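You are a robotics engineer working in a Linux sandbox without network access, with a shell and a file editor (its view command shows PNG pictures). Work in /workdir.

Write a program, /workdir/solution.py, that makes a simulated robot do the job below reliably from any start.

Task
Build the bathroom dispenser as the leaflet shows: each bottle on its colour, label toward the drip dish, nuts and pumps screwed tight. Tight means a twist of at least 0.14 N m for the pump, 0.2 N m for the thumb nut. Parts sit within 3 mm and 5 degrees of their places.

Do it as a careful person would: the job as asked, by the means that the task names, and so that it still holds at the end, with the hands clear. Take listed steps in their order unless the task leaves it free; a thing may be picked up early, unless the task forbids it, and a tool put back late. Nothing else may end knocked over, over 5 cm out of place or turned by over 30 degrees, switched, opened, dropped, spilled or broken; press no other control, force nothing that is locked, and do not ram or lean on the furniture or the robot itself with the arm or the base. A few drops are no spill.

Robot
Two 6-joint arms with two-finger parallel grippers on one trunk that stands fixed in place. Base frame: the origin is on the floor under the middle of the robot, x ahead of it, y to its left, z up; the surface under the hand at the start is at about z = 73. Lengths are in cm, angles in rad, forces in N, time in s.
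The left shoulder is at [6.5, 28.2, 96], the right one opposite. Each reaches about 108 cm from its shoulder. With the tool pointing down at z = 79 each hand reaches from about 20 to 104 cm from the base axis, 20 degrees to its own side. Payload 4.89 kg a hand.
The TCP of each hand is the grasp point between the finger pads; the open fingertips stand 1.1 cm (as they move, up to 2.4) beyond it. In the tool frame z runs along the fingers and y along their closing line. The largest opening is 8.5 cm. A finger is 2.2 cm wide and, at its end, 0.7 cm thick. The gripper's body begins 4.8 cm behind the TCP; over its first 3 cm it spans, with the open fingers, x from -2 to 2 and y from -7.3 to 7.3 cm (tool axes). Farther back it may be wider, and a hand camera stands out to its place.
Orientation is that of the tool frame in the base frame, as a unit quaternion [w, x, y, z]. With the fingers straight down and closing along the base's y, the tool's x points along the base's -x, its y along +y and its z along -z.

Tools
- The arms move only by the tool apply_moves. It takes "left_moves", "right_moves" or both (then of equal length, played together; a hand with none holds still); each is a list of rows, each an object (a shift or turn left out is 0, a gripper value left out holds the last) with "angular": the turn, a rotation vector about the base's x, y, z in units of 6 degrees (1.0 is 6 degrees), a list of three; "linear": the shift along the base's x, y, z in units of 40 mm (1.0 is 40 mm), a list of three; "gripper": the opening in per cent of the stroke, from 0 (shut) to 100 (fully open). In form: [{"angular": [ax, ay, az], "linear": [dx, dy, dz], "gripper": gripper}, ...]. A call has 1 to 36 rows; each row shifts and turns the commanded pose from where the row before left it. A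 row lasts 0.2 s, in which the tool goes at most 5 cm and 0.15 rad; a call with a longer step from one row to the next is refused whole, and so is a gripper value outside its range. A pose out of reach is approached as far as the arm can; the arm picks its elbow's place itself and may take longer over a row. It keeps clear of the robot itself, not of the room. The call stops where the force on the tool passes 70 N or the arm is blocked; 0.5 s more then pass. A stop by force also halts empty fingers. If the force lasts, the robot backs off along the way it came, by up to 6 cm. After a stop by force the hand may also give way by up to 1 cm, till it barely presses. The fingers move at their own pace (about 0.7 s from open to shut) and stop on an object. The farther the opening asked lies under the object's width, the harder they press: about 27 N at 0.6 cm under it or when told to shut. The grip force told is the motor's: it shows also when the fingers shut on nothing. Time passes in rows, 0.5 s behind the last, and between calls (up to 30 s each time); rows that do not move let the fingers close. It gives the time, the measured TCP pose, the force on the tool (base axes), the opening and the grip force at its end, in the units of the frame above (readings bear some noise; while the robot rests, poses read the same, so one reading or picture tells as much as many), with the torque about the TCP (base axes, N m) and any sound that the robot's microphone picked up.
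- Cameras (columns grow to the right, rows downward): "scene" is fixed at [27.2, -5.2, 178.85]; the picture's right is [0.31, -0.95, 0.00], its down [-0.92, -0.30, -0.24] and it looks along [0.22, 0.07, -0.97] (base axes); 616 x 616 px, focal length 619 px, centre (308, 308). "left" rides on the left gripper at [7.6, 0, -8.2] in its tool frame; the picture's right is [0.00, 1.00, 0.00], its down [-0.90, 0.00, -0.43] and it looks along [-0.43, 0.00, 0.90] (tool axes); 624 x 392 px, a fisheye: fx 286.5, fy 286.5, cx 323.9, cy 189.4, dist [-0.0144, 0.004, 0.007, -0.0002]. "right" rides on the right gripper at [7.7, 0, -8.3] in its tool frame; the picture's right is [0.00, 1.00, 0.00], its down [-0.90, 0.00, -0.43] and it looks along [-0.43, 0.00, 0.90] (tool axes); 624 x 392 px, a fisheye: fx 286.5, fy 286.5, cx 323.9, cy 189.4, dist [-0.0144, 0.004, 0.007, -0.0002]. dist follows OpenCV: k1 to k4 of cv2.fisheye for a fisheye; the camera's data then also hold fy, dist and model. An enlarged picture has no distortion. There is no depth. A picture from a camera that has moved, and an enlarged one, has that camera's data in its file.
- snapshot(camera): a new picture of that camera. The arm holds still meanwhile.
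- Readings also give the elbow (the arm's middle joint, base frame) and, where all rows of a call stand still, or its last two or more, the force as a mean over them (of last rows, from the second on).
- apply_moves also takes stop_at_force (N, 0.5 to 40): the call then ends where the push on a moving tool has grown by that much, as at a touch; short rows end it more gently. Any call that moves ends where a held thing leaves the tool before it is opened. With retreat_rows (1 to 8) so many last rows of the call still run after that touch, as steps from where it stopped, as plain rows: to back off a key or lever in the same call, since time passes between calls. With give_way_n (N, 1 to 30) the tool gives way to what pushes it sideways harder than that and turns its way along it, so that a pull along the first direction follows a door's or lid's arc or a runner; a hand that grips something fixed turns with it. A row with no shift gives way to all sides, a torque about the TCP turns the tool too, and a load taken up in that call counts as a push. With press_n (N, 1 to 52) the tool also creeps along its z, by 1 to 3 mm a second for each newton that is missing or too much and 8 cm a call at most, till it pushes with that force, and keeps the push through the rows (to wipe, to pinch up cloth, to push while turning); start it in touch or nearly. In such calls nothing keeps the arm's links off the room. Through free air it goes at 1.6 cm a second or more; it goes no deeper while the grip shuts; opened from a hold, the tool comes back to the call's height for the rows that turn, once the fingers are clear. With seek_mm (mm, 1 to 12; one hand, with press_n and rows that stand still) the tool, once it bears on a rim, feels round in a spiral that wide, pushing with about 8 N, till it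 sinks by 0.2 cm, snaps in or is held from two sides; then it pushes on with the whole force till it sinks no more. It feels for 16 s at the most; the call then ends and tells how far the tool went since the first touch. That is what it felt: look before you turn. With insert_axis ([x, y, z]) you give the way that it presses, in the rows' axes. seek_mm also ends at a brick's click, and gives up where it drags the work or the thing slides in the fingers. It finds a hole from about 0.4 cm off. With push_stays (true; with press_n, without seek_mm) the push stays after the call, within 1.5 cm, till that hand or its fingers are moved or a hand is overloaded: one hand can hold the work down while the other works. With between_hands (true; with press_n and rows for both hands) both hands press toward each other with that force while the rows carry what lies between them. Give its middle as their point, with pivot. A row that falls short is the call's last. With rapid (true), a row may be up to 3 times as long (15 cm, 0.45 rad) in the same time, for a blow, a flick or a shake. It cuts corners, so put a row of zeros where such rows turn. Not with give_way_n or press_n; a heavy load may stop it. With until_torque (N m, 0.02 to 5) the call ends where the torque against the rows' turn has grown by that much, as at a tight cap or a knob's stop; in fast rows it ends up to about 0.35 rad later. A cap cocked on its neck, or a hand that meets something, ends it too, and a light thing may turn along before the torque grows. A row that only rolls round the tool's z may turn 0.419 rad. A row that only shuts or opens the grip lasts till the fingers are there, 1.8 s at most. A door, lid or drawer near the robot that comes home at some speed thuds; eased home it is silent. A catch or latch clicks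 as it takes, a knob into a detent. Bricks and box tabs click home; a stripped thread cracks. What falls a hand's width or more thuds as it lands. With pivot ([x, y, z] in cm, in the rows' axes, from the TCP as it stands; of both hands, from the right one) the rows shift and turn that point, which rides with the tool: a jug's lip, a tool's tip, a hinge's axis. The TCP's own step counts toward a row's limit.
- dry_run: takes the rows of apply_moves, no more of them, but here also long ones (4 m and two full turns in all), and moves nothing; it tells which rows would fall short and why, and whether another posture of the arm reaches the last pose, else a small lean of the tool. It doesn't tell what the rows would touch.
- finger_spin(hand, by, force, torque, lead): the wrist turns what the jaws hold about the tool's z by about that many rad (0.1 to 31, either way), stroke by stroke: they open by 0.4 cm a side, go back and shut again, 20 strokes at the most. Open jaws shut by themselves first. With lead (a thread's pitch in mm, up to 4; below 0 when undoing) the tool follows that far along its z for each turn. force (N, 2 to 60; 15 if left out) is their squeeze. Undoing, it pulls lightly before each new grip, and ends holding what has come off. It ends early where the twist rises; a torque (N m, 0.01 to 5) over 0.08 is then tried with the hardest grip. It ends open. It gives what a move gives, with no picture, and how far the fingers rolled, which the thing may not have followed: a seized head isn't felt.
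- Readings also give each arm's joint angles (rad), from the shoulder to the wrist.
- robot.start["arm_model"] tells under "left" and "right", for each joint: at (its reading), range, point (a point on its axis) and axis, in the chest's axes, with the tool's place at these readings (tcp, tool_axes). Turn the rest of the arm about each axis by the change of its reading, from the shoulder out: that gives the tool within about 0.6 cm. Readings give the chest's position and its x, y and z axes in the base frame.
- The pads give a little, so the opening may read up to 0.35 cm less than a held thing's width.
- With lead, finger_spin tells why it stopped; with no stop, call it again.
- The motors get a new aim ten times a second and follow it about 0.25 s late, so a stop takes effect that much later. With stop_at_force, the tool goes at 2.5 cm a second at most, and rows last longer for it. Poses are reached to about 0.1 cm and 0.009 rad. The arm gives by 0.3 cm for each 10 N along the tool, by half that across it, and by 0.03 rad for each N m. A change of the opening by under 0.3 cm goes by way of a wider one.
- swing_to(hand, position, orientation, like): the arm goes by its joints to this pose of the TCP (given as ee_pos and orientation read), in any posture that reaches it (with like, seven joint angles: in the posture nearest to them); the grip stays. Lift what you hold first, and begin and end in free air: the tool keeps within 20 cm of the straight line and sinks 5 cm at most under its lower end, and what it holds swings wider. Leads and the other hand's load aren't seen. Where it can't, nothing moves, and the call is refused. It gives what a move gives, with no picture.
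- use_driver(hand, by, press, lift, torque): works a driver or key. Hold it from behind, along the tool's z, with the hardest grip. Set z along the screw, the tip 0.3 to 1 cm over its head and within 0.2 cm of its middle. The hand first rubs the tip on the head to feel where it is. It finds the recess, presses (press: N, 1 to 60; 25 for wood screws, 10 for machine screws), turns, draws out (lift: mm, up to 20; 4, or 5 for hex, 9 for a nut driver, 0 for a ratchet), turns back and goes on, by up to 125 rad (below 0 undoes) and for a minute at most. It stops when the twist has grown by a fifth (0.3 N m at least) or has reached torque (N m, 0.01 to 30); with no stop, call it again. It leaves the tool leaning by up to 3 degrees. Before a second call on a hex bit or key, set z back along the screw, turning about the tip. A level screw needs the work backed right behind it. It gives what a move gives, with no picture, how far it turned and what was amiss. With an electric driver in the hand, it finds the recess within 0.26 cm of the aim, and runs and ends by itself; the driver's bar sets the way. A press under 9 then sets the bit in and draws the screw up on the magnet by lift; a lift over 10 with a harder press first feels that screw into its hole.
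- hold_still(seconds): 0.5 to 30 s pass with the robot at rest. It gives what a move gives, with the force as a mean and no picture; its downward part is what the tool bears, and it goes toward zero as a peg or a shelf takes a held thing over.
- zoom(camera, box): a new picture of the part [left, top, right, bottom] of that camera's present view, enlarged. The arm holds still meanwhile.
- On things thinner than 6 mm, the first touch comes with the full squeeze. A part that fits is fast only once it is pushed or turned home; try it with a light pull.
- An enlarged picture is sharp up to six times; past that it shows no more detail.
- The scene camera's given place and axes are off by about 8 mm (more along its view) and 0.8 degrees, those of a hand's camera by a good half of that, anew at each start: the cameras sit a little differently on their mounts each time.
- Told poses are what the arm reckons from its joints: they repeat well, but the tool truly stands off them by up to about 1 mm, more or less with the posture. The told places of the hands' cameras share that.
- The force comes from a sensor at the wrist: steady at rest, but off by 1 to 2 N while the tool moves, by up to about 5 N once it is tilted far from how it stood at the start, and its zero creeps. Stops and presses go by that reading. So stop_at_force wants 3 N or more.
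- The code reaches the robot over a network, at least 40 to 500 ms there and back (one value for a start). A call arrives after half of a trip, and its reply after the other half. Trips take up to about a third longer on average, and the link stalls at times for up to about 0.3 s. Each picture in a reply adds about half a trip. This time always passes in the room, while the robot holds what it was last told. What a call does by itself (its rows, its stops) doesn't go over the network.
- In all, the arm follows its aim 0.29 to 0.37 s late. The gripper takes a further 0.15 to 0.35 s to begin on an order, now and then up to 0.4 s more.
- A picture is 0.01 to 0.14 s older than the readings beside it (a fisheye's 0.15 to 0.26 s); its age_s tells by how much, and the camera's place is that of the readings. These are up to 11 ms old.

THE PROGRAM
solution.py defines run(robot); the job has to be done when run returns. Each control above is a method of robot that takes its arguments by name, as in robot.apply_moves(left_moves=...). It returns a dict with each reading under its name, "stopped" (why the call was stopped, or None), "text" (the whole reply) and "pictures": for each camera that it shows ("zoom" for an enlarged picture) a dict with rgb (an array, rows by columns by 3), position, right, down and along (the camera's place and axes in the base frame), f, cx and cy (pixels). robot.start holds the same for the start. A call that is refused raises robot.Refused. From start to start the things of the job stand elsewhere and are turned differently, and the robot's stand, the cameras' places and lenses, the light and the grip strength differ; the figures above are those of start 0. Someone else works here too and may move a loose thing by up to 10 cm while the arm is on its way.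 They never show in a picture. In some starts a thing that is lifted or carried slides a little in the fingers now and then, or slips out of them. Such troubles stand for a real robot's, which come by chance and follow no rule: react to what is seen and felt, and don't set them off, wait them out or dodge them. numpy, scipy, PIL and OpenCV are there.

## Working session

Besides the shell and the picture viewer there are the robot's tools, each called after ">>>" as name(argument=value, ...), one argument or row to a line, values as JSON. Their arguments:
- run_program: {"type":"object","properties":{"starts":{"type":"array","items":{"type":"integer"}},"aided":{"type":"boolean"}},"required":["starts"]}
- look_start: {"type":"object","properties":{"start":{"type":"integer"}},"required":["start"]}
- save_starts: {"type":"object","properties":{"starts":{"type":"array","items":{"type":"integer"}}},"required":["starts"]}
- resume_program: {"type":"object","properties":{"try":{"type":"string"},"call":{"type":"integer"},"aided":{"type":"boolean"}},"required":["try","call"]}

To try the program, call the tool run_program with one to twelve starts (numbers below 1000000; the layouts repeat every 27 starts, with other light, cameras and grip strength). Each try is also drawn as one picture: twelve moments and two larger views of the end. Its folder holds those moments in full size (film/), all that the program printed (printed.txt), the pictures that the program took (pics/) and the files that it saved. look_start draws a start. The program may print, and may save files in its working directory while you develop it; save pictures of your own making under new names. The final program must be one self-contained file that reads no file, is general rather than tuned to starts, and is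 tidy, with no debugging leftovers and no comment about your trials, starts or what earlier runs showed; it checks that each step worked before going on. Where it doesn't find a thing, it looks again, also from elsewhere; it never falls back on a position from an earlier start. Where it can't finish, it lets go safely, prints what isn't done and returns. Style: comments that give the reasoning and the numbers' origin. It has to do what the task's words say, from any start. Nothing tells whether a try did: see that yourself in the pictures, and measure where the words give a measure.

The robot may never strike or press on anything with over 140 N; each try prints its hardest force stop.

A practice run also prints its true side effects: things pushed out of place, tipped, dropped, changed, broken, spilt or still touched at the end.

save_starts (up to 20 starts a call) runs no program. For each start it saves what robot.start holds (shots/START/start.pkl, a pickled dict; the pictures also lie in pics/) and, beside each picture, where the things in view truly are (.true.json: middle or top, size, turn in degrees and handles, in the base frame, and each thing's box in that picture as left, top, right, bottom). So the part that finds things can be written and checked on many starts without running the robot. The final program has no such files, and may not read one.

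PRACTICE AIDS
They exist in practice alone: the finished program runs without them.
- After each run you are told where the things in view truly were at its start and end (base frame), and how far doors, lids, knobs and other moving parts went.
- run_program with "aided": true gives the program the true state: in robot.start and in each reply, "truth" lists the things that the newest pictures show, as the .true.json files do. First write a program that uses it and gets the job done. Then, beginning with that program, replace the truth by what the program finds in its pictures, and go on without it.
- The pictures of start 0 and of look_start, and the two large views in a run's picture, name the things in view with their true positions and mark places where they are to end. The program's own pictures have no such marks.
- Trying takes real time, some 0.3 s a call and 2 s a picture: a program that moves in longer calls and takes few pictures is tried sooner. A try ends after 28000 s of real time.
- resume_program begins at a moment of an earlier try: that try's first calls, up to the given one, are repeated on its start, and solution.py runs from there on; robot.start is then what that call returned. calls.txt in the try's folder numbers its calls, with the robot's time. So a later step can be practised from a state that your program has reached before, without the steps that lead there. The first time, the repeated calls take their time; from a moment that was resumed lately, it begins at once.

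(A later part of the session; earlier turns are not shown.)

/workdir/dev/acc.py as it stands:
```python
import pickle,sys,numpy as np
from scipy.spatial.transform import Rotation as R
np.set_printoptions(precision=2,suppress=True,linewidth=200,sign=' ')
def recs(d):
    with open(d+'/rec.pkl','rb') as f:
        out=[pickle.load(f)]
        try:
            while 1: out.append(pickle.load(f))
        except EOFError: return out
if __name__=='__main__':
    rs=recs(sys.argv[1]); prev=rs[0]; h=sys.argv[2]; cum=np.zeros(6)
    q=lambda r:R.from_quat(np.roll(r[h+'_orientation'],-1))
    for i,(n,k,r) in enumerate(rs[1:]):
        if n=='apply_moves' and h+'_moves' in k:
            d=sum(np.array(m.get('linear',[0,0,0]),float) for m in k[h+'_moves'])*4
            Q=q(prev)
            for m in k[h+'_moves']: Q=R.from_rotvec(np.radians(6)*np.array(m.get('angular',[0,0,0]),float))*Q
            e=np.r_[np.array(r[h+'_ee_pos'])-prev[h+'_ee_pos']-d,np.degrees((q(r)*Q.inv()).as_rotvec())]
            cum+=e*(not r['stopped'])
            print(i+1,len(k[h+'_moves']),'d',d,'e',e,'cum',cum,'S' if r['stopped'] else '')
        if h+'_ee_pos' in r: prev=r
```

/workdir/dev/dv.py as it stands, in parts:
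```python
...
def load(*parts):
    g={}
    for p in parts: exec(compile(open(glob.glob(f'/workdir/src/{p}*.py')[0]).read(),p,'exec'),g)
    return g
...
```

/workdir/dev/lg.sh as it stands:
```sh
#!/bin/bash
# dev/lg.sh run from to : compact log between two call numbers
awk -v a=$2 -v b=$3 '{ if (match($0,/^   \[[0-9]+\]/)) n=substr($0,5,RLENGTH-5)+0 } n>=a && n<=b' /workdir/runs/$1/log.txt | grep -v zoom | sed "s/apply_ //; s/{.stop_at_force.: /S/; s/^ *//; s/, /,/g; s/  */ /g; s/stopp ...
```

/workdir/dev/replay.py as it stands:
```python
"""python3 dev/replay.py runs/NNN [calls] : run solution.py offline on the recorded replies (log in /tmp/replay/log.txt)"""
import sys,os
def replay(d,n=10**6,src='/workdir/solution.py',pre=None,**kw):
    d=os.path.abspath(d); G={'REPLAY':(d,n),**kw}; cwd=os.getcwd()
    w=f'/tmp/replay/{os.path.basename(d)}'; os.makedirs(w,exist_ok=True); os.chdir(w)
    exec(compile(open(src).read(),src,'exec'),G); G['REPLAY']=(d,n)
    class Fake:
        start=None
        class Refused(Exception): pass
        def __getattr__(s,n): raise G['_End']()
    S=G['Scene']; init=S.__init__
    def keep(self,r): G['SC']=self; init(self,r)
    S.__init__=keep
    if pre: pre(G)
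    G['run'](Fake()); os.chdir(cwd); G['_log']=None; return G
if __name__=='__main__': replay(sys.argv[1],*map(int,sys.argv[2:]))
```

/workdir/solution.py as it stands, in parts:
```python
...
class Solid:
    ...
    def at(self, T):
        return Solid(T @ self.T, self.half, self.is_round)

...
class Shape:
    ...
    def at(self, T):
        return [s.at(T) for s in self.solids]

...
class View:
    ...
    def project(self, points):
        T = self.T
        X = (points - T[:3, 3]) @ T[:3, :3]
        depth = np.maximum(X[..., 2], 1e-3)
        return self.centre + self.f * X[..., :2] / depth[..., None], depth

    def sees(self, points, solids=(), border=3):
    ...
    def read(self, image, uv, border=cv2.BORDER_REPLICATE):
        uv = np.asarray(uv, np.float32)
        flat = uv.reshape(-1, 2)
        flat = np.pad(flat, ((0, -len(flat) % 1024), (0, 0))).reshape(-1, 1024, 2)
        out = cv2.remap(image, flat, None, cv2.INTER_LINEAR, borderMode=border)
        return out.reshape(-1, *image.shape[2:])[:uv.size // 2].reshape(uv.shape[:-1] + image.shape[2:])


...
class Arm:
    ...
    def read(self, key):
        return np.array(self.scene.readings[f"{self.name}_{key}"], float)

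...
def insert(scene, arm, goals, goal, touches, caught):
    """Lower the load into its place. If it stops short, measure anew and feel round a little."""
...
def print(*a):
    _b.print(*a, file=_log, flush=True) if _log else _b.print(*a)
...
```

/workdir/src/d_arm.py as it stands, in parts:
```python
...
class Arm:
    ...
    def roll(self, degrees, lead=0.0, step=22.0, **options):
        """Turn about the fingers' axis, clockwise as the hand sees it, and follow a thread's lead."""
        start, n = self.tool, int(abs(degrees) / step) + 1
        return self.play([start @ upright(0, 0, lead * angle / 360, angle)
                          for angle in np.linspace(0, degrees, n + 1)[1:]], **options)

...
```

View /workdir/dev/v.png

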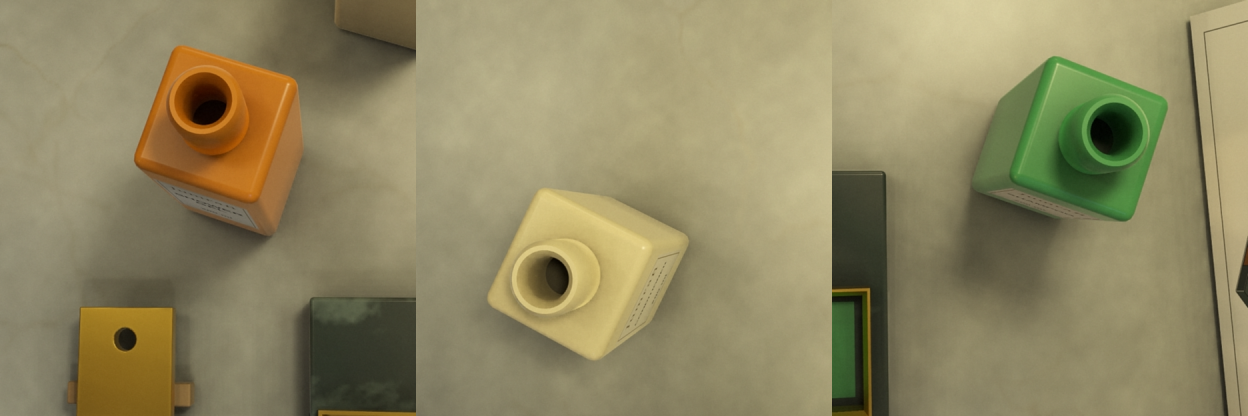

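```bash
cd /workdir && cat > /tmp/lab.py <<'EOF'
import sys,os; sys.path.insert(0,'dev')
from replay import replay
import numpy as np, cv2, pickle
rows=[]
def go(d,n):
    def pre(G):
        A=G['Arm']; sh=A.shoot; G['VIEWS']=[]
        def shoot(self,*a,**k):
            v=sh(self,*a,**k); G['VIEWS'].append((G['REC'].n,v,list(G['REC'].last_truth), [(p,p.T.copy(),p.in_hand) for p in self.scene.parts])); return v
        A.shoot=shoot
    G=replay(d,n,src=os.path.abspath(d)+'/solution.py',pre=pre); sc=G['SC']
    first=[p for p in G['VIEWS'] if p[3]][0][3]
    patch = np.array([(-2.32, y, z) for z in np.arange(2.2, 8.9, 0.1) for y in np.arange(-1.7, 1.71, 0.1)])
    for n,v,truth,parts in G['VIEWS']:
        parts=parts or first
        for p,T,ih in parts:
            if p.kind.name!='bottle' or ih is not None: continue
            t=[t for t in truth if 'bottle' in t['name'] and np.hypot(*(np.array(t['centre'][:2])-T[:2,3]))<0.5]
            if not t: continue
            t=t[0]; lab=t['yaw']-90
            others=G['BASE'].at(sc.base)+[s for q,Tq,i in parts if q is not p and i is None for s in q.shape.at(Tq)]
            for side in range(4):
                face=T@G['upright'](0,0,0,90*side); pts=G['carry'](face,patch); sight=v.eye-pts.mean(0)
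                c=-G['unit'](sight)@face[:3,0]; s=c*v.f/np.linalg.norm(sight)
                if s>3 and v.sees(pts[::23],others).mean()>0.95:
                    tone=v.read(v.tone,v.project(pts)[0]).reshape(-1,35,3).mean(2)
                    fine=cv2.GaussianBlur(tone,(0,0),1.0)-cv2.GaussianBlur(tone,(0,0),4.0)
                    is_lab=abs(G['wrap'](G['heading'](-face[:3,0])-lab))<30
                    rows.append((d[-8:],n,t['name'][:5],is_lab,c,s,np.abs(fine).mean(),np.abs(fine[8:-8,5:-5]).mean()))
for d in sys.argv[2:]: go(d,170)
pickle.dump(rows,open(sys.argv[1],'wb'))
EOF
(python3 /tmp/lab.py /tmp/l1.pkl runs/022_start0 runs/022_start1 >/dev/null & python3 /tmp/lab.py /tmp/l2.pkl runs/022_start5 runs/022_start8 > /dev/null; wait); python3 - <<'EOF'
import pickle,numpy as np
r=pickle.load(open('/tmp/l1.pkl','rb'))+pickle.load(open('/tmp/l2.pkl','rb'))
for lo,hi in((3,5),(5,8),(8,12),(12,99)):
  for lab in (1,0):
    v=np.array([x[4:] for x in r if x[3]==lab and lo<=x[5]<hi])
    if len(v): print(lo,hi,lab,len(v),np.percentile(v[:,2],(0,5,50,95,100)).round(4),np.percentile(v[:,3],(0,5,50,95,100)).round(4))
for x in r:
    if (x[3] and x[7]<0.014) or (not x[3] and x[7]>0.008): print(x[:4],np.round(x[4:],3))
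EOF
```

```text
3 5 1 39 [0.0133 0.0141 0.0267 0.0502 0.0555] [0.0156 0.016  0.0261 0.0422 0.0462]
3 5 0 65 [0.0017 0.0022 0.004  0.0082 0.0175] [0.0014 0.0018 0.0036 0.006  0.0129]
5 8 1 54 [0.0183 0.0188 0.0301 0.0576 0.0593] [0.024  0.0245 0.0342 0.0483 0.0528]
5 8 0 36 [0.0011 0.0021 0.0046 0.0104 0.0258] [0.001  0.0018 0.004  0.01   0.0215]
8 12 1 15 [0.026  0.0271 0.0499 0.0631 0.0639] [0.0316 0.0333 0.0449 0.0519 0.053 ]
8 12 0 9 [0.0033 0.0037 0.005  0.0087 0.009 ] [0.0024 0.0026 0.0045 0.0073 0.0074]
12 99 1 11 [0.0307 0.0308 0.0602 0.0612 0.0614] [0.0401 0.0402 0.043  0.044  0.044 ]
12 99 0 3 [0.0023 0.0024 0.0033 0.0044 0.0045] [0.002  0.0021 0.0035 0.0038 0.0039]
('2_start0', 105, 'showe', np.False_) [0.227 7.073 0.013 0.011]
('2_start0', 164, 'condi', np.False_) [0.161 5.296 0.026 0.022]
('2_start5', 140, 'showe', np.False_) [0.312 4.67  0.018 0.013]
('2_start8', 166, 'shamp', np.False_) [0.21  5.928 0.01  0.01 ]
```

```bash
cd /workdir && python3 - <<'EOF'
import sys; sys.path.insert(0,'dev')
from acc import *
rs=recs('runs/022_start1')
for i in (455,457,458):
    n,k,r=rs[i]; print(i,n,r['right_ee_pos'],r['right_joint angles'],r['right_elbow'],R.from_quat(np.roll(r['right_orientation'],-1)).as_matrix()[:,[0,2]].T.ravel())
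    print([l for l in r['text'].split('\n') if not l.startswith(('left','right','truth','chest'))])
n,k,r=rs[458]; print(sum(np.array(m.get('linear',[0,0,0])) for m in k['right_moves'])*4, sum(np.array(m.get('angular',[0,0,0])) for m in k['right_moves'])*6)
print(np.array(rs[0]['arm_model']['right']['range']))
# joint extremes seen in all good runs
J=[]
for s in (0,1,5,8):
    for n,k,r in recs(f'runs/022_start{s}')[1:]:
        for h in ('left','right'):
            if h+'_joint angles' in r: J.append(r[h+'_joint angles'])
J=np.array(J); print(J.min(0),J.max(0))
EOF
```

```text
455 apply_moves [46.44, -49.13, 94.37] [-0.695, -0.175, 0.0, 2.283, 2.08, 1.278, 1.88] [0.79, -36.7, 137.81] [ 0.82  0.5   0.27  0.17  0.24 -0.96]
['clock: 1214.4']
457 apply_moves [36.4, -48.83, 94.35] [-1.484, -0.972, 0.0, 2.695, 1.499, 0.833, 0.593] [3.7, -6.99, 119.99] [ 0.35  0.76  0.55  0.66  0.22 -0.72]
['clock: 1217.7']
458 apply_moves [36.3, -48.87, 94.27] [-1.489, -0.97, 0.0, 2.695, 1.494, 0.836, 0.586] [3.8, -7.02, 120.0] [ 0.35  0.76  0.55  0.66  0.22 -0.72]
['clock: 1220.0']
[-2.23 -1.33 -3.51] [ 1.7  -3.06 12.25]
[[-2.97  2.97]
 [-1.66  1.95]
 [ 0.    0.  ]
 [ 0.03  2.86]
 [-1.15  4.76]
 [-2.97  2.97]
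 [-3.05  3.05]]
[-1.49 -0.97  0.    0.35  0.72  0.61 -2.86] [ 1.02  1.33  0.    2.73  4.46  2.57  2.84]
```

```bash
cd /workdir && dev/lg.sh 022_start0 80 106 150 | cut -c1-110; echo; dev/lg.sh 022_start8 60 98 150 | cut -c1-110 | grep -v "v1"
```

```text
[80] 186s l n18 p[58.52,0.08,87.59] F[-0.2,0.1,-1.9] Tz0.02 op4.67/26.8 
fit None v1 s0.76 [ 0.01 -0.01 -0.02] yaw 0.0 tilt 0.0 d [ 0.01 -0.01 -0.02] 0.0
fit None v1 s0.84 [-0.06 0.16 0.13] yaw 0.0 tilt 0.0 d [-0.06 0.16 0.13] 0.0
fit None v2 s0.65 [58.5 0.04 87.47] yaw -90.5 tilt 178.9 d [-0.03 0.04 -0.07] 1.0
fit None v2 s0.73 [58.45 -0.11 87.42] yaw -90.8 tilt 179.5 d [-0.07 -0.1 -0.13] 0.7
[83] 188s l n3 p[58.6,0.23,87.8] F[-0.1,-0.8,-2.3] Tz0.0 op4.67/26.5 
[84] 191s l n14 S7.0} p[58.49,0.22,85.42] F[0.2,-0.9,-2.7] Tz0.0 op4.64/26.7 STOP12
The bottle did not go home (0.6 cm short); lifting it to try again.
[85] 192s l n3 p[58.54,0.19,87.74] F[-0.4,0.5,-2.2] Tz0.01 op4.64/27.0 
[86] 194s l n3 p[58.55,0.15,87.84] F[-0.4,-0.7,-2.6] Tz0.01 op4.64/26.1 
fit None v1 s0.73 [ 0.01 -0.01 -0.01] yaw 0.0 tilt 0.0 d [ 0.01 -0.01 -0.01] 0.0
fit None v1 s0.84 [-0.06 0.16 0.14] yaw 0.0 tilt 0.0 d [-0.06 0.16 0.14] 0.0
fit None v2 s0.69 [58.53 0.04 87.79] yaw -90.6 tilt 179.3 d [-0.02 -0.03 -0. ] 1.3
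fit None v2 s0.69 [58.53 0.03 87.8 ] yaw -90.6 tilt 179.2 d [-0.02 -0.04 0.01] 1.3
fit None v2 s0.69 [58.53 0.04 87.79] yaw -90.6 tilt 179.3 d [-0.02 -0.03 -0. ] 1.3
[89] 196s l n3 p[58.57,0.29,87.78] F[-0.4,-0.2,-2.6] Tz0.02 op4.64/26.4 
[90] 199s l n14 S7.0} p[58.6,0.29,85.44] F[-0.6,-0.4,-1.3] Tz-0.02 op4.64/26.6 STOP12
The bottle did not go home (0.7 cm short); lifting it to try again.
[91] 200s l n3 p[58.58,0.21,87.74] F[-0.1,-0.3,-2.1] Tz0.01 op4.64/25.9 
[92] 201s l n3 p[58.59,0.21,87.77] F[-0.2,-0.5,-2.1] Tz0.03 op4.64/26.2 
fit None v1 s0.74 [ 0.01 -0.01 -0. ] yaw 0.0 tilt 0.0 d [ 0.01 -0.01 -0. ] 0.0
fit None v1 s0.84 [-0.05 0.17 0.13] yaw 0.0 tilt 0.0 d [-0.05 0.17 0.13] 0.0
fit None v2 s0.73 [58.62 0.11 87.75] yaw -89.2 tilt 178.5 d [ 0.03 -0.02 0.02] 0.4
[95] 203s l n3 p[58.58,0.29,87.79] F[-0.1,-0.6,-2.6] Tz0.02 op4.64/26.4 
[96] 206s l n14 S7.0} p[58.64,0.27,85.51] F[-0.6,-0.8,-2.2] Tz-0.01 op4.64/25.9 STOP12
The bottle did not go home (0.7 cm short); lifting it to try again.
[97] 208s l n3 p[58.65,0.23,87.8] F[-0.1,0.1,-2.8] Tz0.0 op4.64/26.6 
[98] 209s l n3 p[58.53,0.3,87.73] F[0.4,-0.8,-2.4] Tz0.01 op4.64/26.0 
fit None v1 s0.72 [-0. -0. -0.01] yaw 0.0 tilt 0.0 d [-0. -0. -0.01] 0.0
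fit None v1 s0.84 [-0.05 0.16 0.14] yaw 0.0 tilt 0.0 d [-0.05 0.16 0.14] 0.0
fit None v2 s0.74 [58.52 0.18 87.7 ] yaw -89.3 tilt 177.9 d [-0.01 -0.04 0.01] 0.2
[101] 211s l n3 p[58.57,0.19,87.75] F[0.3,-1.2,-2.2] Tz0.01 op4.64/25.8 
[102] 214s l n14 S7.0} p[58.55,0.28,84.74] F[1.4,-0.8,3.9] Tz-0.02 op4.6/25.8 
[103] 216s l n1 p[58.55,0.28,84.75] F[0.1,-0.2,0.3] Tz0.02 op5.48/0.0 
[104] 218s l n7 p[58.52,0.68,91.41] F[0.6,0.2,-0.2] Tz-0.01 op5.48/0.0 
fit None v1 s0.83 [-0. 0. -0.02] yaw 0.0 tilt 0.0 d [-0. 0. -0.02] 0.0
fit None v1 s0.84 [-0.09 0.13 0.18] yaw 0.0 tilt 0.0 d [-0.09 0.13 0.18] 0.0
fit BOTTLE v2 s0.75 [58.52 -0.02 74.78] yaw 0.4 tilt 0.1 d [-0. -0. -0.07] 0.7
The bottle sits 0.1 mm and 0.7 degrees off its place.
STATE bottle 106

[60] 138s l n34 p[67.57,11.21,81.19] F[-0.4,-0.1,-1.0] Tz0.0 op3.6/44.8 
fit None v2 s0.78 [67.62 11.1 81.35] yaw 89.5 tilt 179.3 d [ 0.04 -0.01 0.2 ] 0.4
[63] 140s l n3 p[67.48,11.13,81.08] F[-0.1,-0.4,-0.8] Tz0.0 op3.6/44.7 
[64] 143s l n13 S7.0} p[67.45,11.07,78.36] F[-1.2,-3.6,0.0] Tz0.05 op3.6/44.8 STOP13
The dish did not go home (0.4 cm short); lifting it to try again.
[65] 144s l n3 p[67.43,11.18,81.04] F[-1.2,0.0,-0.9] Tz0.0 op3.6/44.9 
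[66] 146s l n3 p[67.56,11.18,81.02] F[-0.5,0.7,-1.0] Tz0.0 op3.6/45.2 
fit None v2 s0.79 [67.56 11.08 81. ] yaw 89.0 tilt 178.9 d [0. 0. 0.01] 0.3
[69] 148s l n3 p[67.47,11.15,81.0] F[-0.2,-0.1,-1.0] Tz0.0 op3.6/44.5 
[70] 151s l n13 S7.0} p[67.47,11.1,78.4] F[-1.0,-0.7,-0.4] Tz0.04 op3.6/44.8 STOP12
The dish did not go home (0.4 cm short); lifting it to try again.
[71] 152s l n3 p[67.43,11.19,81.05] F[-0.3,0.4,-1.4] Tz-0.01 op3.6/44.5 
[72] 154s l n3 p[67.53,11.17,81.02] F[-0.5,-0.2,-0.7] Tz0.0 op3.6/44.7 
fit None v2 s0.79 [67.53 11.06 80.96] yaw 89.5 tilt 179.0 d [-0. -0.01 -0.02] 0.7
[75] 156s l n3 p[67.53,11.17,80.98] F[-0.7,-0.4,-1.7] Tz-0.01 op3.6/44.6 
[76] 159s l n13 S7.0} p[67.55,11.06,78.31] F[-0.8,-0.3,-0.1] Tz0.01 op3.6/45.0 STOP12
The dish did not go home (0.3 cm short); lifting it to try again.
[77] 160s l n3 p[67.55,11.2,81.04] F[-1.1,0.6,-1.6] Tz0.0 op3.6/44.7 
[78] 162s l n3 p[67.56,11.2,81.06] F[-0.4,0.1,-1.3] Tz-0.01 op3.6/44.5 
fit None v2 s0.80 [67.57 11.1 80.99] yaw 89.5 tilt 179.4 d [ 0. 0. -0.04] 0.2
[81] 164s l n3 p[67.48,11.15,81.03] F[-1.3,0.1,-1.4] Tz0.0 op3.6/45.1 
[82] 167s l n13 S7.0} p[67.39,11.11,78.43] F[0.4,-1.9,-0.5] Tz-0.04 op3.6/44.9 STOP12
The dish did not go home (0.4 cm short); lifting it to try again.
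[83] 168s l n3 p[67.32,11.2,81.04] F[-1.4,-0.3,-1.4] Tz-0.01 op3.6/44.9 
[84] 170s l n3 p[67.47,11.17,81.04] F[-1.4,-1.3,-0.9] Tz0.0 op3.6/44.7 
fit None v2 s0.80 [67.48 11.06 81.03] yaw 89.7 tilt 179.6 d [ 0.01 -0.01 0.02] 0.3
[87] 172s l n3 p[67.48,11.18,81.06] F[-2.1,-0.4,-1.2] Tz0.0 op3.6/44.6 
[88] 175s l n13 S7.0} p[67.52,11.17,78.53] F[-0.8,-2.3,-0.3] Tz0.05 op3.6/44.9 STOP11
The dish did not go home (0.5 cm short); lifting it to try again.
[89] 176s l n3 p[67.44,11.32,81.02] F[-0.1,0.6,-1.7] Tz0.0 op3.6/44.9 
[90] 178s l n3 p[67.58,11.18,81.08] F[-0.1,1.1,-1.3] Tz0.0 op3.6/45.6 
fit None v2 s0.80 [67.57 11.05 81.06] yaw 89.8 tilt 179.5 d [-0.01 -0.02 0.01] 0.2
[93] 180s l n3 p[67.43,11.17,80.99] F[-0.6,0.7,-1.2] Tz0.0 op3.6/44.8 
[94] 183s l n13 S7.0} p[67.53,11.06,78.13] F[-0.8,0.1,0.9] Tz0.0 op3.6/44.7 STOP13
[95] 185s l n1 p[67.52,11.05,78.13] F[-0.8,0.0,0.0] Tz-0.01 op4.53/0.0 
[96] 187s l n7 p[67.57,11.17,85.08] F[-0.4,-0.1,-0.2] Tz-0.01 op4.53/0.0 
fit DISH v2 s0.79 [67.6 11.05 75.01] yaw -0.3 tilt 0.2 d [0.05 0.04 0.03] 0.2
The dish sits 0.6 mm and 0.2 degrees off its place.
STATE dish 98
```

```bash
cd /workdir && dev/lg.sh 022_start0 188 215 150 | cut -c1-110 | grep -v "v1"; python3 - <<'EOF'
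import sys; sys.path.insert(0,'dev')
from acc import *
for d in ('022_start0','022_start5'):
  rs=recs('runs/'+d)
  for h in ('left','right'):
    q=lambda r:R.from_quat(np.roll(r[h+'_orientation'],-1))
    P=np.array(rs[0][h+'_ee_pos']); Q=q(rs[0]); seq=[[]]
    for n,k,r in rs[1:]:
        if n=='zoom': continue
        mine=h+'_moves' in k or k.get('hand')==h
        if n=='apply_moves' and mine:
            for m in k[h+'_moves']: P=P+4*np.array(m.get('linear',[0,0,0]),float); Q=R.from_rotvec(np.radians(6)*np.array(m.get('angular',[0,0,0]),float))*Q
        if mine:
            if r['stopped'] or n!='apply_moves' or 'press_n' in k: P=np.array(r[h+'_ee_pos']); Q=q(r); seq.append([])
            elif any(m.get('linear') for m in k[h+'_moves']): seq[-1].append(np.r_[r[h+'_ee_pos']-P,np.degrees((q(r)*Q.inv()).as_rotvec())])
    seq=[np.array(s) for s in seq if len(s)>3]
    E=np.vstack([s-s.mean(0) for s in seq]); D=np.vstack([np.diff(s,axis=0) for s in seq])
    print(d,h,len(E),'std',E.std(0).round(3).tolist(),'diff std',D.std(0).round(3).tolist(), 'mean',np.vstack(seq).mean(0).round(2))
EOF
```

```text
[188] 378s r n1 p[41.92,6.05,78.27] F[0.4,-0.2,-1.6] Tz-0.03 op4.2/26.9 
[189] 382s r n17 p[58.63,5.91,91.64] F[0.1,-0.2,-0.9] Tz-0.02 op4.2/26.8 
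fit None v2 s0.73 [58.61 5.92 91.72] yaw -90.3 tilt 178.8 d [-0.02 -0.07 0.03] 1.4
[192] 384s r n3 p[58.57,6.02,91.59] F[0.1,-0.7,-1.2] Tz-0.01 op4.2/27.0 
[193] 387s r n17 S7.0} p[58.54,5.96,88.44] F[0.2,-0.4,0.3] Tz0.04 op4.2/26.6 STOP14
The bar did not go home (0.8 cm short); lifting it to try again.
[194] 389s r n4 p[58.56,5.96,91.57] F[0.0,-0.3,-1.6] Tz-0.03 op4.2/26.8 
[195] 390s r n3 p[58.56,5.95,91.6] F[0.2,-0.3,-1.5] Tz-0.03 op4.2/27.0 
fit None v2 s0.74 [58.56 5.99 91.63] yaw -90.9 tilt 178.4 d [-0. -0.04 -0.01] 0.7
[198] 392s r n3 p[58.57,6.11,91.63] F[0.0,-0.4,-1.2] Tz-0.02 op4.2/26.2 
[199] 396s r n17 S7.0} p[58.55,6.0,88.06] F[0.1,0.2,1.3] Tz-0.03 op4.2/26.9 STOP15
The bar did not go home (0.5 cm short); lifting it to try again.
[200] 398s r n4 p[58.56,6.01,91.64] F[0.0,-0.1,-1.5] Tz-0.03 op4.2/26.9 
[201] 399s r n3 p[58.65,6.06,91.55] F[-0.1,-0.5,-1.5] Tz-0.03 op4.2/26.9 
fit None v2 s0.77 [58.64 6.06 91.6 ] yaw -90.9 tilt 177.9 d [-0.01 -0.09 0.01] 1.8
[204] 401s r n3 p[58.54,6.01,91.62] F[0.0,-0.4,-1.5] Tz-0.03 op4.2/26.6 
[205] 404s r n17 S7.0} p[58.71,6.16,88.64] F[-0.4,-0.6,1.1] Tz0.01 op4.2/27.1 STOP14
The bar did not go home (1.0 cm short); lifting it to try again.
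[206] 406s r n3 p[58.74,6.15,91.56] F[0.2,-0.2,-1.7] Tz-0.03 op4.2/26.6 
[207] 407s r n3 p[58.66,6.14,91.6] F[0.3,-0.3,-1.7] Tz-0.03 op4.2/27.2 
fit None v2 s0.40 [58.62 6.17 91.66] yaw -91.0 tilt 178.3 d [-0.04 -0.05 0.02] 0.8
fit None v2 s0.70 [58.65 6.13 91.66] yaw -90.7 tilt 177.8 d [-0.01 -0.1 0.02] 4.5
fit None v2 s0.70 [58.65 6.13 91.66] yaw -90.7 tilt 177.8 d [-0.01 -0.1 0.02] 4.5
[210] 410s r n3 p[58.5,6.23,91.58] F[0.2,-0.6,-1.5] Tz-0.04 op4.2/27.4 
[211] 414s r n17 S7.0} p[58.55,6.23,87.76] F[0.4,-0.5,-0.5] Tz0.03 op4.2/27.0 STOP17
[212] 415s r n1 p[58.55,6.23,87.76] F[0.1,-0.7,0.5] Tz-0.03 op5.04/0.0 
[213] 418s r n7 p[58.41,7.04,94.71] F[0.5,-0.4,0.4] Tz-0.04 op5.04/0.0 
fit BAR v2 s0.81 [58.53 5.89 85.29] yaw -0.5 tilt 0.3 d [-0.03 -0.09 -0.05] 0.3
The bar sits 0.9 mm and 0.3 degrees off its place.
STATE bar 215
022_start0 left 97 std [0.037, 0.033, 0.042, 0.175, 0.19, 0.159] diff std [0.035, 0.036, 0.06, 0.213, 0.162, 0.189] mean [-0.02  0.02 -0.03 -0.02  0.12  0.  ]
022_start0 right 167 std [0.031, 0.05, 0.04, 0.185, 0.161, 0.206] diff std [0.037, 0.038, 0.033, 0.204, 0.203, 0.206] mean [-0.01  0.02  0.02  0.11 -0.03  0.16]
022_start5 left 52 std [0.03, 0.04, 0.045, 0.16, 0.16, 0.133] diff std [0.033, 0.039, 0.061, 0.169, 0.163, 0.143] mean [-0.01  0.07  0.01 -0.03 -0.   -0.06]
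022_start5 right 233 std [0.045, 0.037, 0.054, 0.207, 0.158, 0.191] diff std [0.035, 0.038, 0.066, 0.219, 0.18, 0.206] mean [ 0.01 -0.    0.    0.08  0.01 -0.03]
```

```bash
cd /workdir && cat > solution.py <<'EOF'
def run(robot):
    r = robot.start
    h = 'left' if r['left_grip_force'] > 5 else 'right'
    def say(t, r): print(t, r[h+'_ee_pos'], r[h+'_contact_force'], r[h+'_torque'], r[h+'_opening'], (r['stopped'] or '')[:30], [l[:200] for l in r['text'].split('\n') if l and not l.startswith(('left', 'right', 'chest', 'clock', 'truth'))])
    say('start', r)
    r = robot.apply_moves(**{h+'_moves': [{'linear': [0, 0, -0.18/4]}]*6}, stop_at_force=20); say('push', r)
    r = robot.apply_moves(**{h+'_moves': [{}]*10}, press_n=12, insert_axis=[0,0,-1], give_way_n=2); say('press', r)
EOF
```

```text
(no output)
```

>>> resume_program(
  try="022_start0",
  call=90,
  aided=true,
)

```text
start 0: the program ran to its end; ended at 203 s after 2 calls; force stops 0; side effects: disp shower is still touched; picture: runs/023_start0/film.png
truly, at the start (base frame, cm): shampoo bottle middle [54.9, 32.6, 79.4], turned -21.0 degrees; conditioner bottle middle [68.4, 6.9, 79.4], turned 16.0 degrees; shower gel bottle middle [43.1, 34.4, 79.4], turned -117.0 degrees; teak sleeve middle [60.0, -14.5, 79.0], turned 90.0 degrees; teak sleeve middle [66.9, -14.5, 79.0], turned 90.0 degrees; drip dish middle [53.1, 25.1, 73.9], turned 178.0 degrees; lock bar middle [42.0, 6.0, 74.6], turned -90.0 degrees; thumb nut middle [41.3, -15.5, 74.0], turned -67.0 degrees; thumb nut middle [57.6, -19.7, 74.0], turned 17.0 degrees; pump middle [68.8, -21.5, 74.4], turned 16.0 degrees; pump middle [72.5, -23.2, 75.1], turned 113.0 degrees; pump middle [67.9, -5.8, 75.1], turned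 -148.0 degrees; flask handle middle [53.5, 53.8, 78.8], turned -90.0 degrees; block battery middle [58.5, -41.5, 73.9], turned -90.0 degrees; fuse middle [67.5, -41.5, 74.1], turned -90.0 degrees; dispenser base middle [56.0, 6.0, 80.2], turned -90.0 degrees
truly, at the end (base frame, cm): shampoo bottle middle [54.9, 32.6, 79.4], turned -21.0 degrees; conditioner bottle middle [68.4, 6.9, 79.4], turned 16.0 degrees; shower gel bottle middle [58.6, 0.0, 81.4], turned -88.0 degrees; teak sleeve middle [60.0, -14.5, 79.0], turned 90.0 degrees; teak sleeve middle [66.9, -14.5, 79.0], turned 90.0 degrees; drip dish middle [52.5, 6.0, 75.9], turned 90.0 degrees; lock bar middle [42.0, 6.0, 74.6], turned -90.0 degrees; thumb nut middle [41.3, -15.5, 74.0], turned -67.0 degrees; thumb nut middle [57.6, -19.7, 74.0], turned 17.0 degrees; pump middle [68.8, -21.5, 74.4], turned 16.0 degrees; pump middle [72.5, -23.2, 75.1], turned 113.0 degrees; pump middle [67.9, -5.8, 75.1], turned -148.0 degrees; dispenser base middle [56.0, 6.0, 80.2], turned -90.0 degrees; leaflet middle [87.9, 1.9, 86.3], turned -82.0 degrees; block battery middle [58.5, -41.5, 73.9], turned -90.0 degrees; fuse middle [67.5, -41.5, 74.1], turned -90.0 degrees
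start [58.6, 0.29, 85.43] [-0.6, -0.4, -1.3] [0.13, -0.03, -0.02] 4.64 stopped in row 12 (left hand): ["stopped in row 12 (left hand): the force on the tool changed by as much as was asked; the commanded pose now lies on the row's line, as far along as the tool got"]
push [58.6, 0.25, 84.74] [-1.2, 1.0, 6.9] [0.12, 0.19, -0.03] 4.64  []
press [58.59, 0.25, 84.73] [0.5, 1.2, 8.5] [0.2, 0.21, -0.02] 4.64  []
```

```bash
cd /workdir && cat dev/m.py; python3 - <<'EOF'
import json,glob,numpy as np,sys
sys.path.insert(0,'dev')
from acc import *
seen={}
for s in range(27):
    T={}
    for f in glob.glob(f'shots/{s}/pics/*.true.json'):
        j=json.load(open(f)); j=j if isinstance(j,list) else j.get('things',j)
        for t in j: T[(t['name'],tuple(np.round(t['centre'])))]=t
    sl=sorted([t['centre'] for t in T.values() if 'sleeve' in t['name']]); b=np.array(sl[0][:2])-(4,-20.5)
    job=[t for t in T.values() if any(w in t['name'] for w in ('bottle','dish'))]
    d=sorted((round(np.hypot(*(np.array(t['centre'][:2])-b-(-2.5,47.8)))),t['name'][:5],round(t['centre'][1]-b[1])) for t in job)[0]
    print(s,d,end='; ')
    for t in T.values():
        if not any(w in t['name'] for w in ('bottle','dish','sleeve','nut','pump','bar','base')):
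            seen.setdefault(t['name'],[]).append(np.r_[np.array(t['centre'])-(*b,73),t['size']])
print()
for k,v in seen.items():
    v=np.array(v)
    if abs(np.median(v[:,1]))<75: print(k,len(v),np.median(v,0).round(1),np.ptp(v[:,:2],axis=0).round(1))
E=[]
for s in (0,1,5,8):
    for n,k,r in recs(f'runs/022_start{s}')[1:456]:
        for h in ('left','right'):
            if h+'_joint angles' in r: E.append([np.hypot(*r[h+'_elbow'][:2]),*r[h+'_joint angles']])
E=np.array(E); print(np.sort(E[:,0])[:40:3].round(1)); print(np.sort(E[:,2])[:40:3]); print(np.sort(E[:,4])[::-1][:40:3])
EOF
```

```text
import cv2,numpy as np,json,pickle
for k in range(3):
    ims=[cv2.imread(f'shots/{i}/pics/000_scene.png') for i in range(k*9,k*9+9)]
    ims=[cv2.putText(m,str(k*9+j),(10,40),0,1.2,(0,0,255),2) for j,m in enumerate(ims)]
    cv2.imwrite(f'dev/m{k}.png',np.vstack([np.hstack(ims[r*3:r*3+3]) for r in range(3)]))
for i in range(27):
    s=pickle.load(open(f'shots/{i}/start.pkl','rb'))
    T={}
    for c in ['scene','left','right']:
        for t in json.load(open(f'shots/{i}/pics/000_{c}.true.json'))['things']:
            T[(t['name'],tuple(t['centre']))]=t
    p=s['pictures']['scene']
    print(i,'L',s['left_ee_pos'],'R',s['right_ee_pos'],'cam',p['position'],np.round(p['along'],2),p['f'],s['chest position'])
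    print('   ','; '.join(f"{n.split()[0] if 'bottle' in n else n.split()[-1]} {c[0]},{c[1]},{c[2]} {int(t['yaw'])}"+(f"/{t['tilt']}" if t['tilt'] else '') for (n,c),t in sorted(T.items()) if n.split()[-1] in('bottle','sleeve','dish','bar','nut','pump','base')))
0 (21, 'shamp', 27); 1 (25, 'condi', 22); 2 (18, 'shamp', 30); 3 (14, 'showe', 36); 4 (12, 'showe', 36); 5 (19, 'showe', 29); 6 (11, 'shamp', 39); 7 (10, 'condi', 38); 8 (20, 'condi', 28); 9 (8, 'showe', 40); 10 (24, 'drip ', 34); 11 (15, 'drip ', 38); 12 (17, 'showe', 33); 13 (18, 'shamp', 31); 14 (14, 'showe', 34); 15 (21, 'drip ', 38); 16 (19, 'shamp', 29); 17 (14, 'showe', 36); 18 (14, 'condi', 35); 19 (18, 'shamp', 30); 20 (16, 'drip ', 38); 21 (22, 'showe', 32); 22 (12, 'shamp', 36); 23 (20, 'showe', 28); 24 (22, 'showe', 26); 25 (17, 'drip ', 34); 26 (11, 'condi', 37); 
flask handle 20 [-2.5 47.8  5.8  5.   1.8 11.7] [ 0.1  0. ]
block battery 23 [  2.5 -47.5   0.9   4.6   2.6   1.8] [ 0.1  0.1]
fuse 18 [ 11.5 -47.5   1.1   1.9   0.9   2.3] [ 0.4  1.8]
teak surround 5 [  7.5 -59.8   1.3  30.   13.6   2.6] [ 0.  0.]
leaflet 5 [ 29.9   0.1  13.3  42.   19.3  26.5] [  5.4  11.2]
steel lid 12 [-13.   48.5   2.3   5.8   5.8   4.7] [ 0.  0.]
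pour button 2 [-13.5  58.    1.1   2.2   2.2   2.2] [ 0.  0.]
spout collar 1 [  7.5  58.1   3.2  10.    7.9   6.4] [ 0.  0.]
[ 29.1  30.9  31.   33.8  34.3  34.3  34.3  34.3  34.3  34.4  34.4  34.4  34.4  34.4]
[-0.57 -0.46 -0.46 -0.46 -0.34 -0.34 -0.34 -0.34 -0.34 -0.34 -0.34 -0.34 -0.34 -0.34]
[ 2.73  2.62  2.56  2.46  2.46  2.43  2.4   2.37  2.34  2.33  2.32  2.3   2.29  2.29]
```

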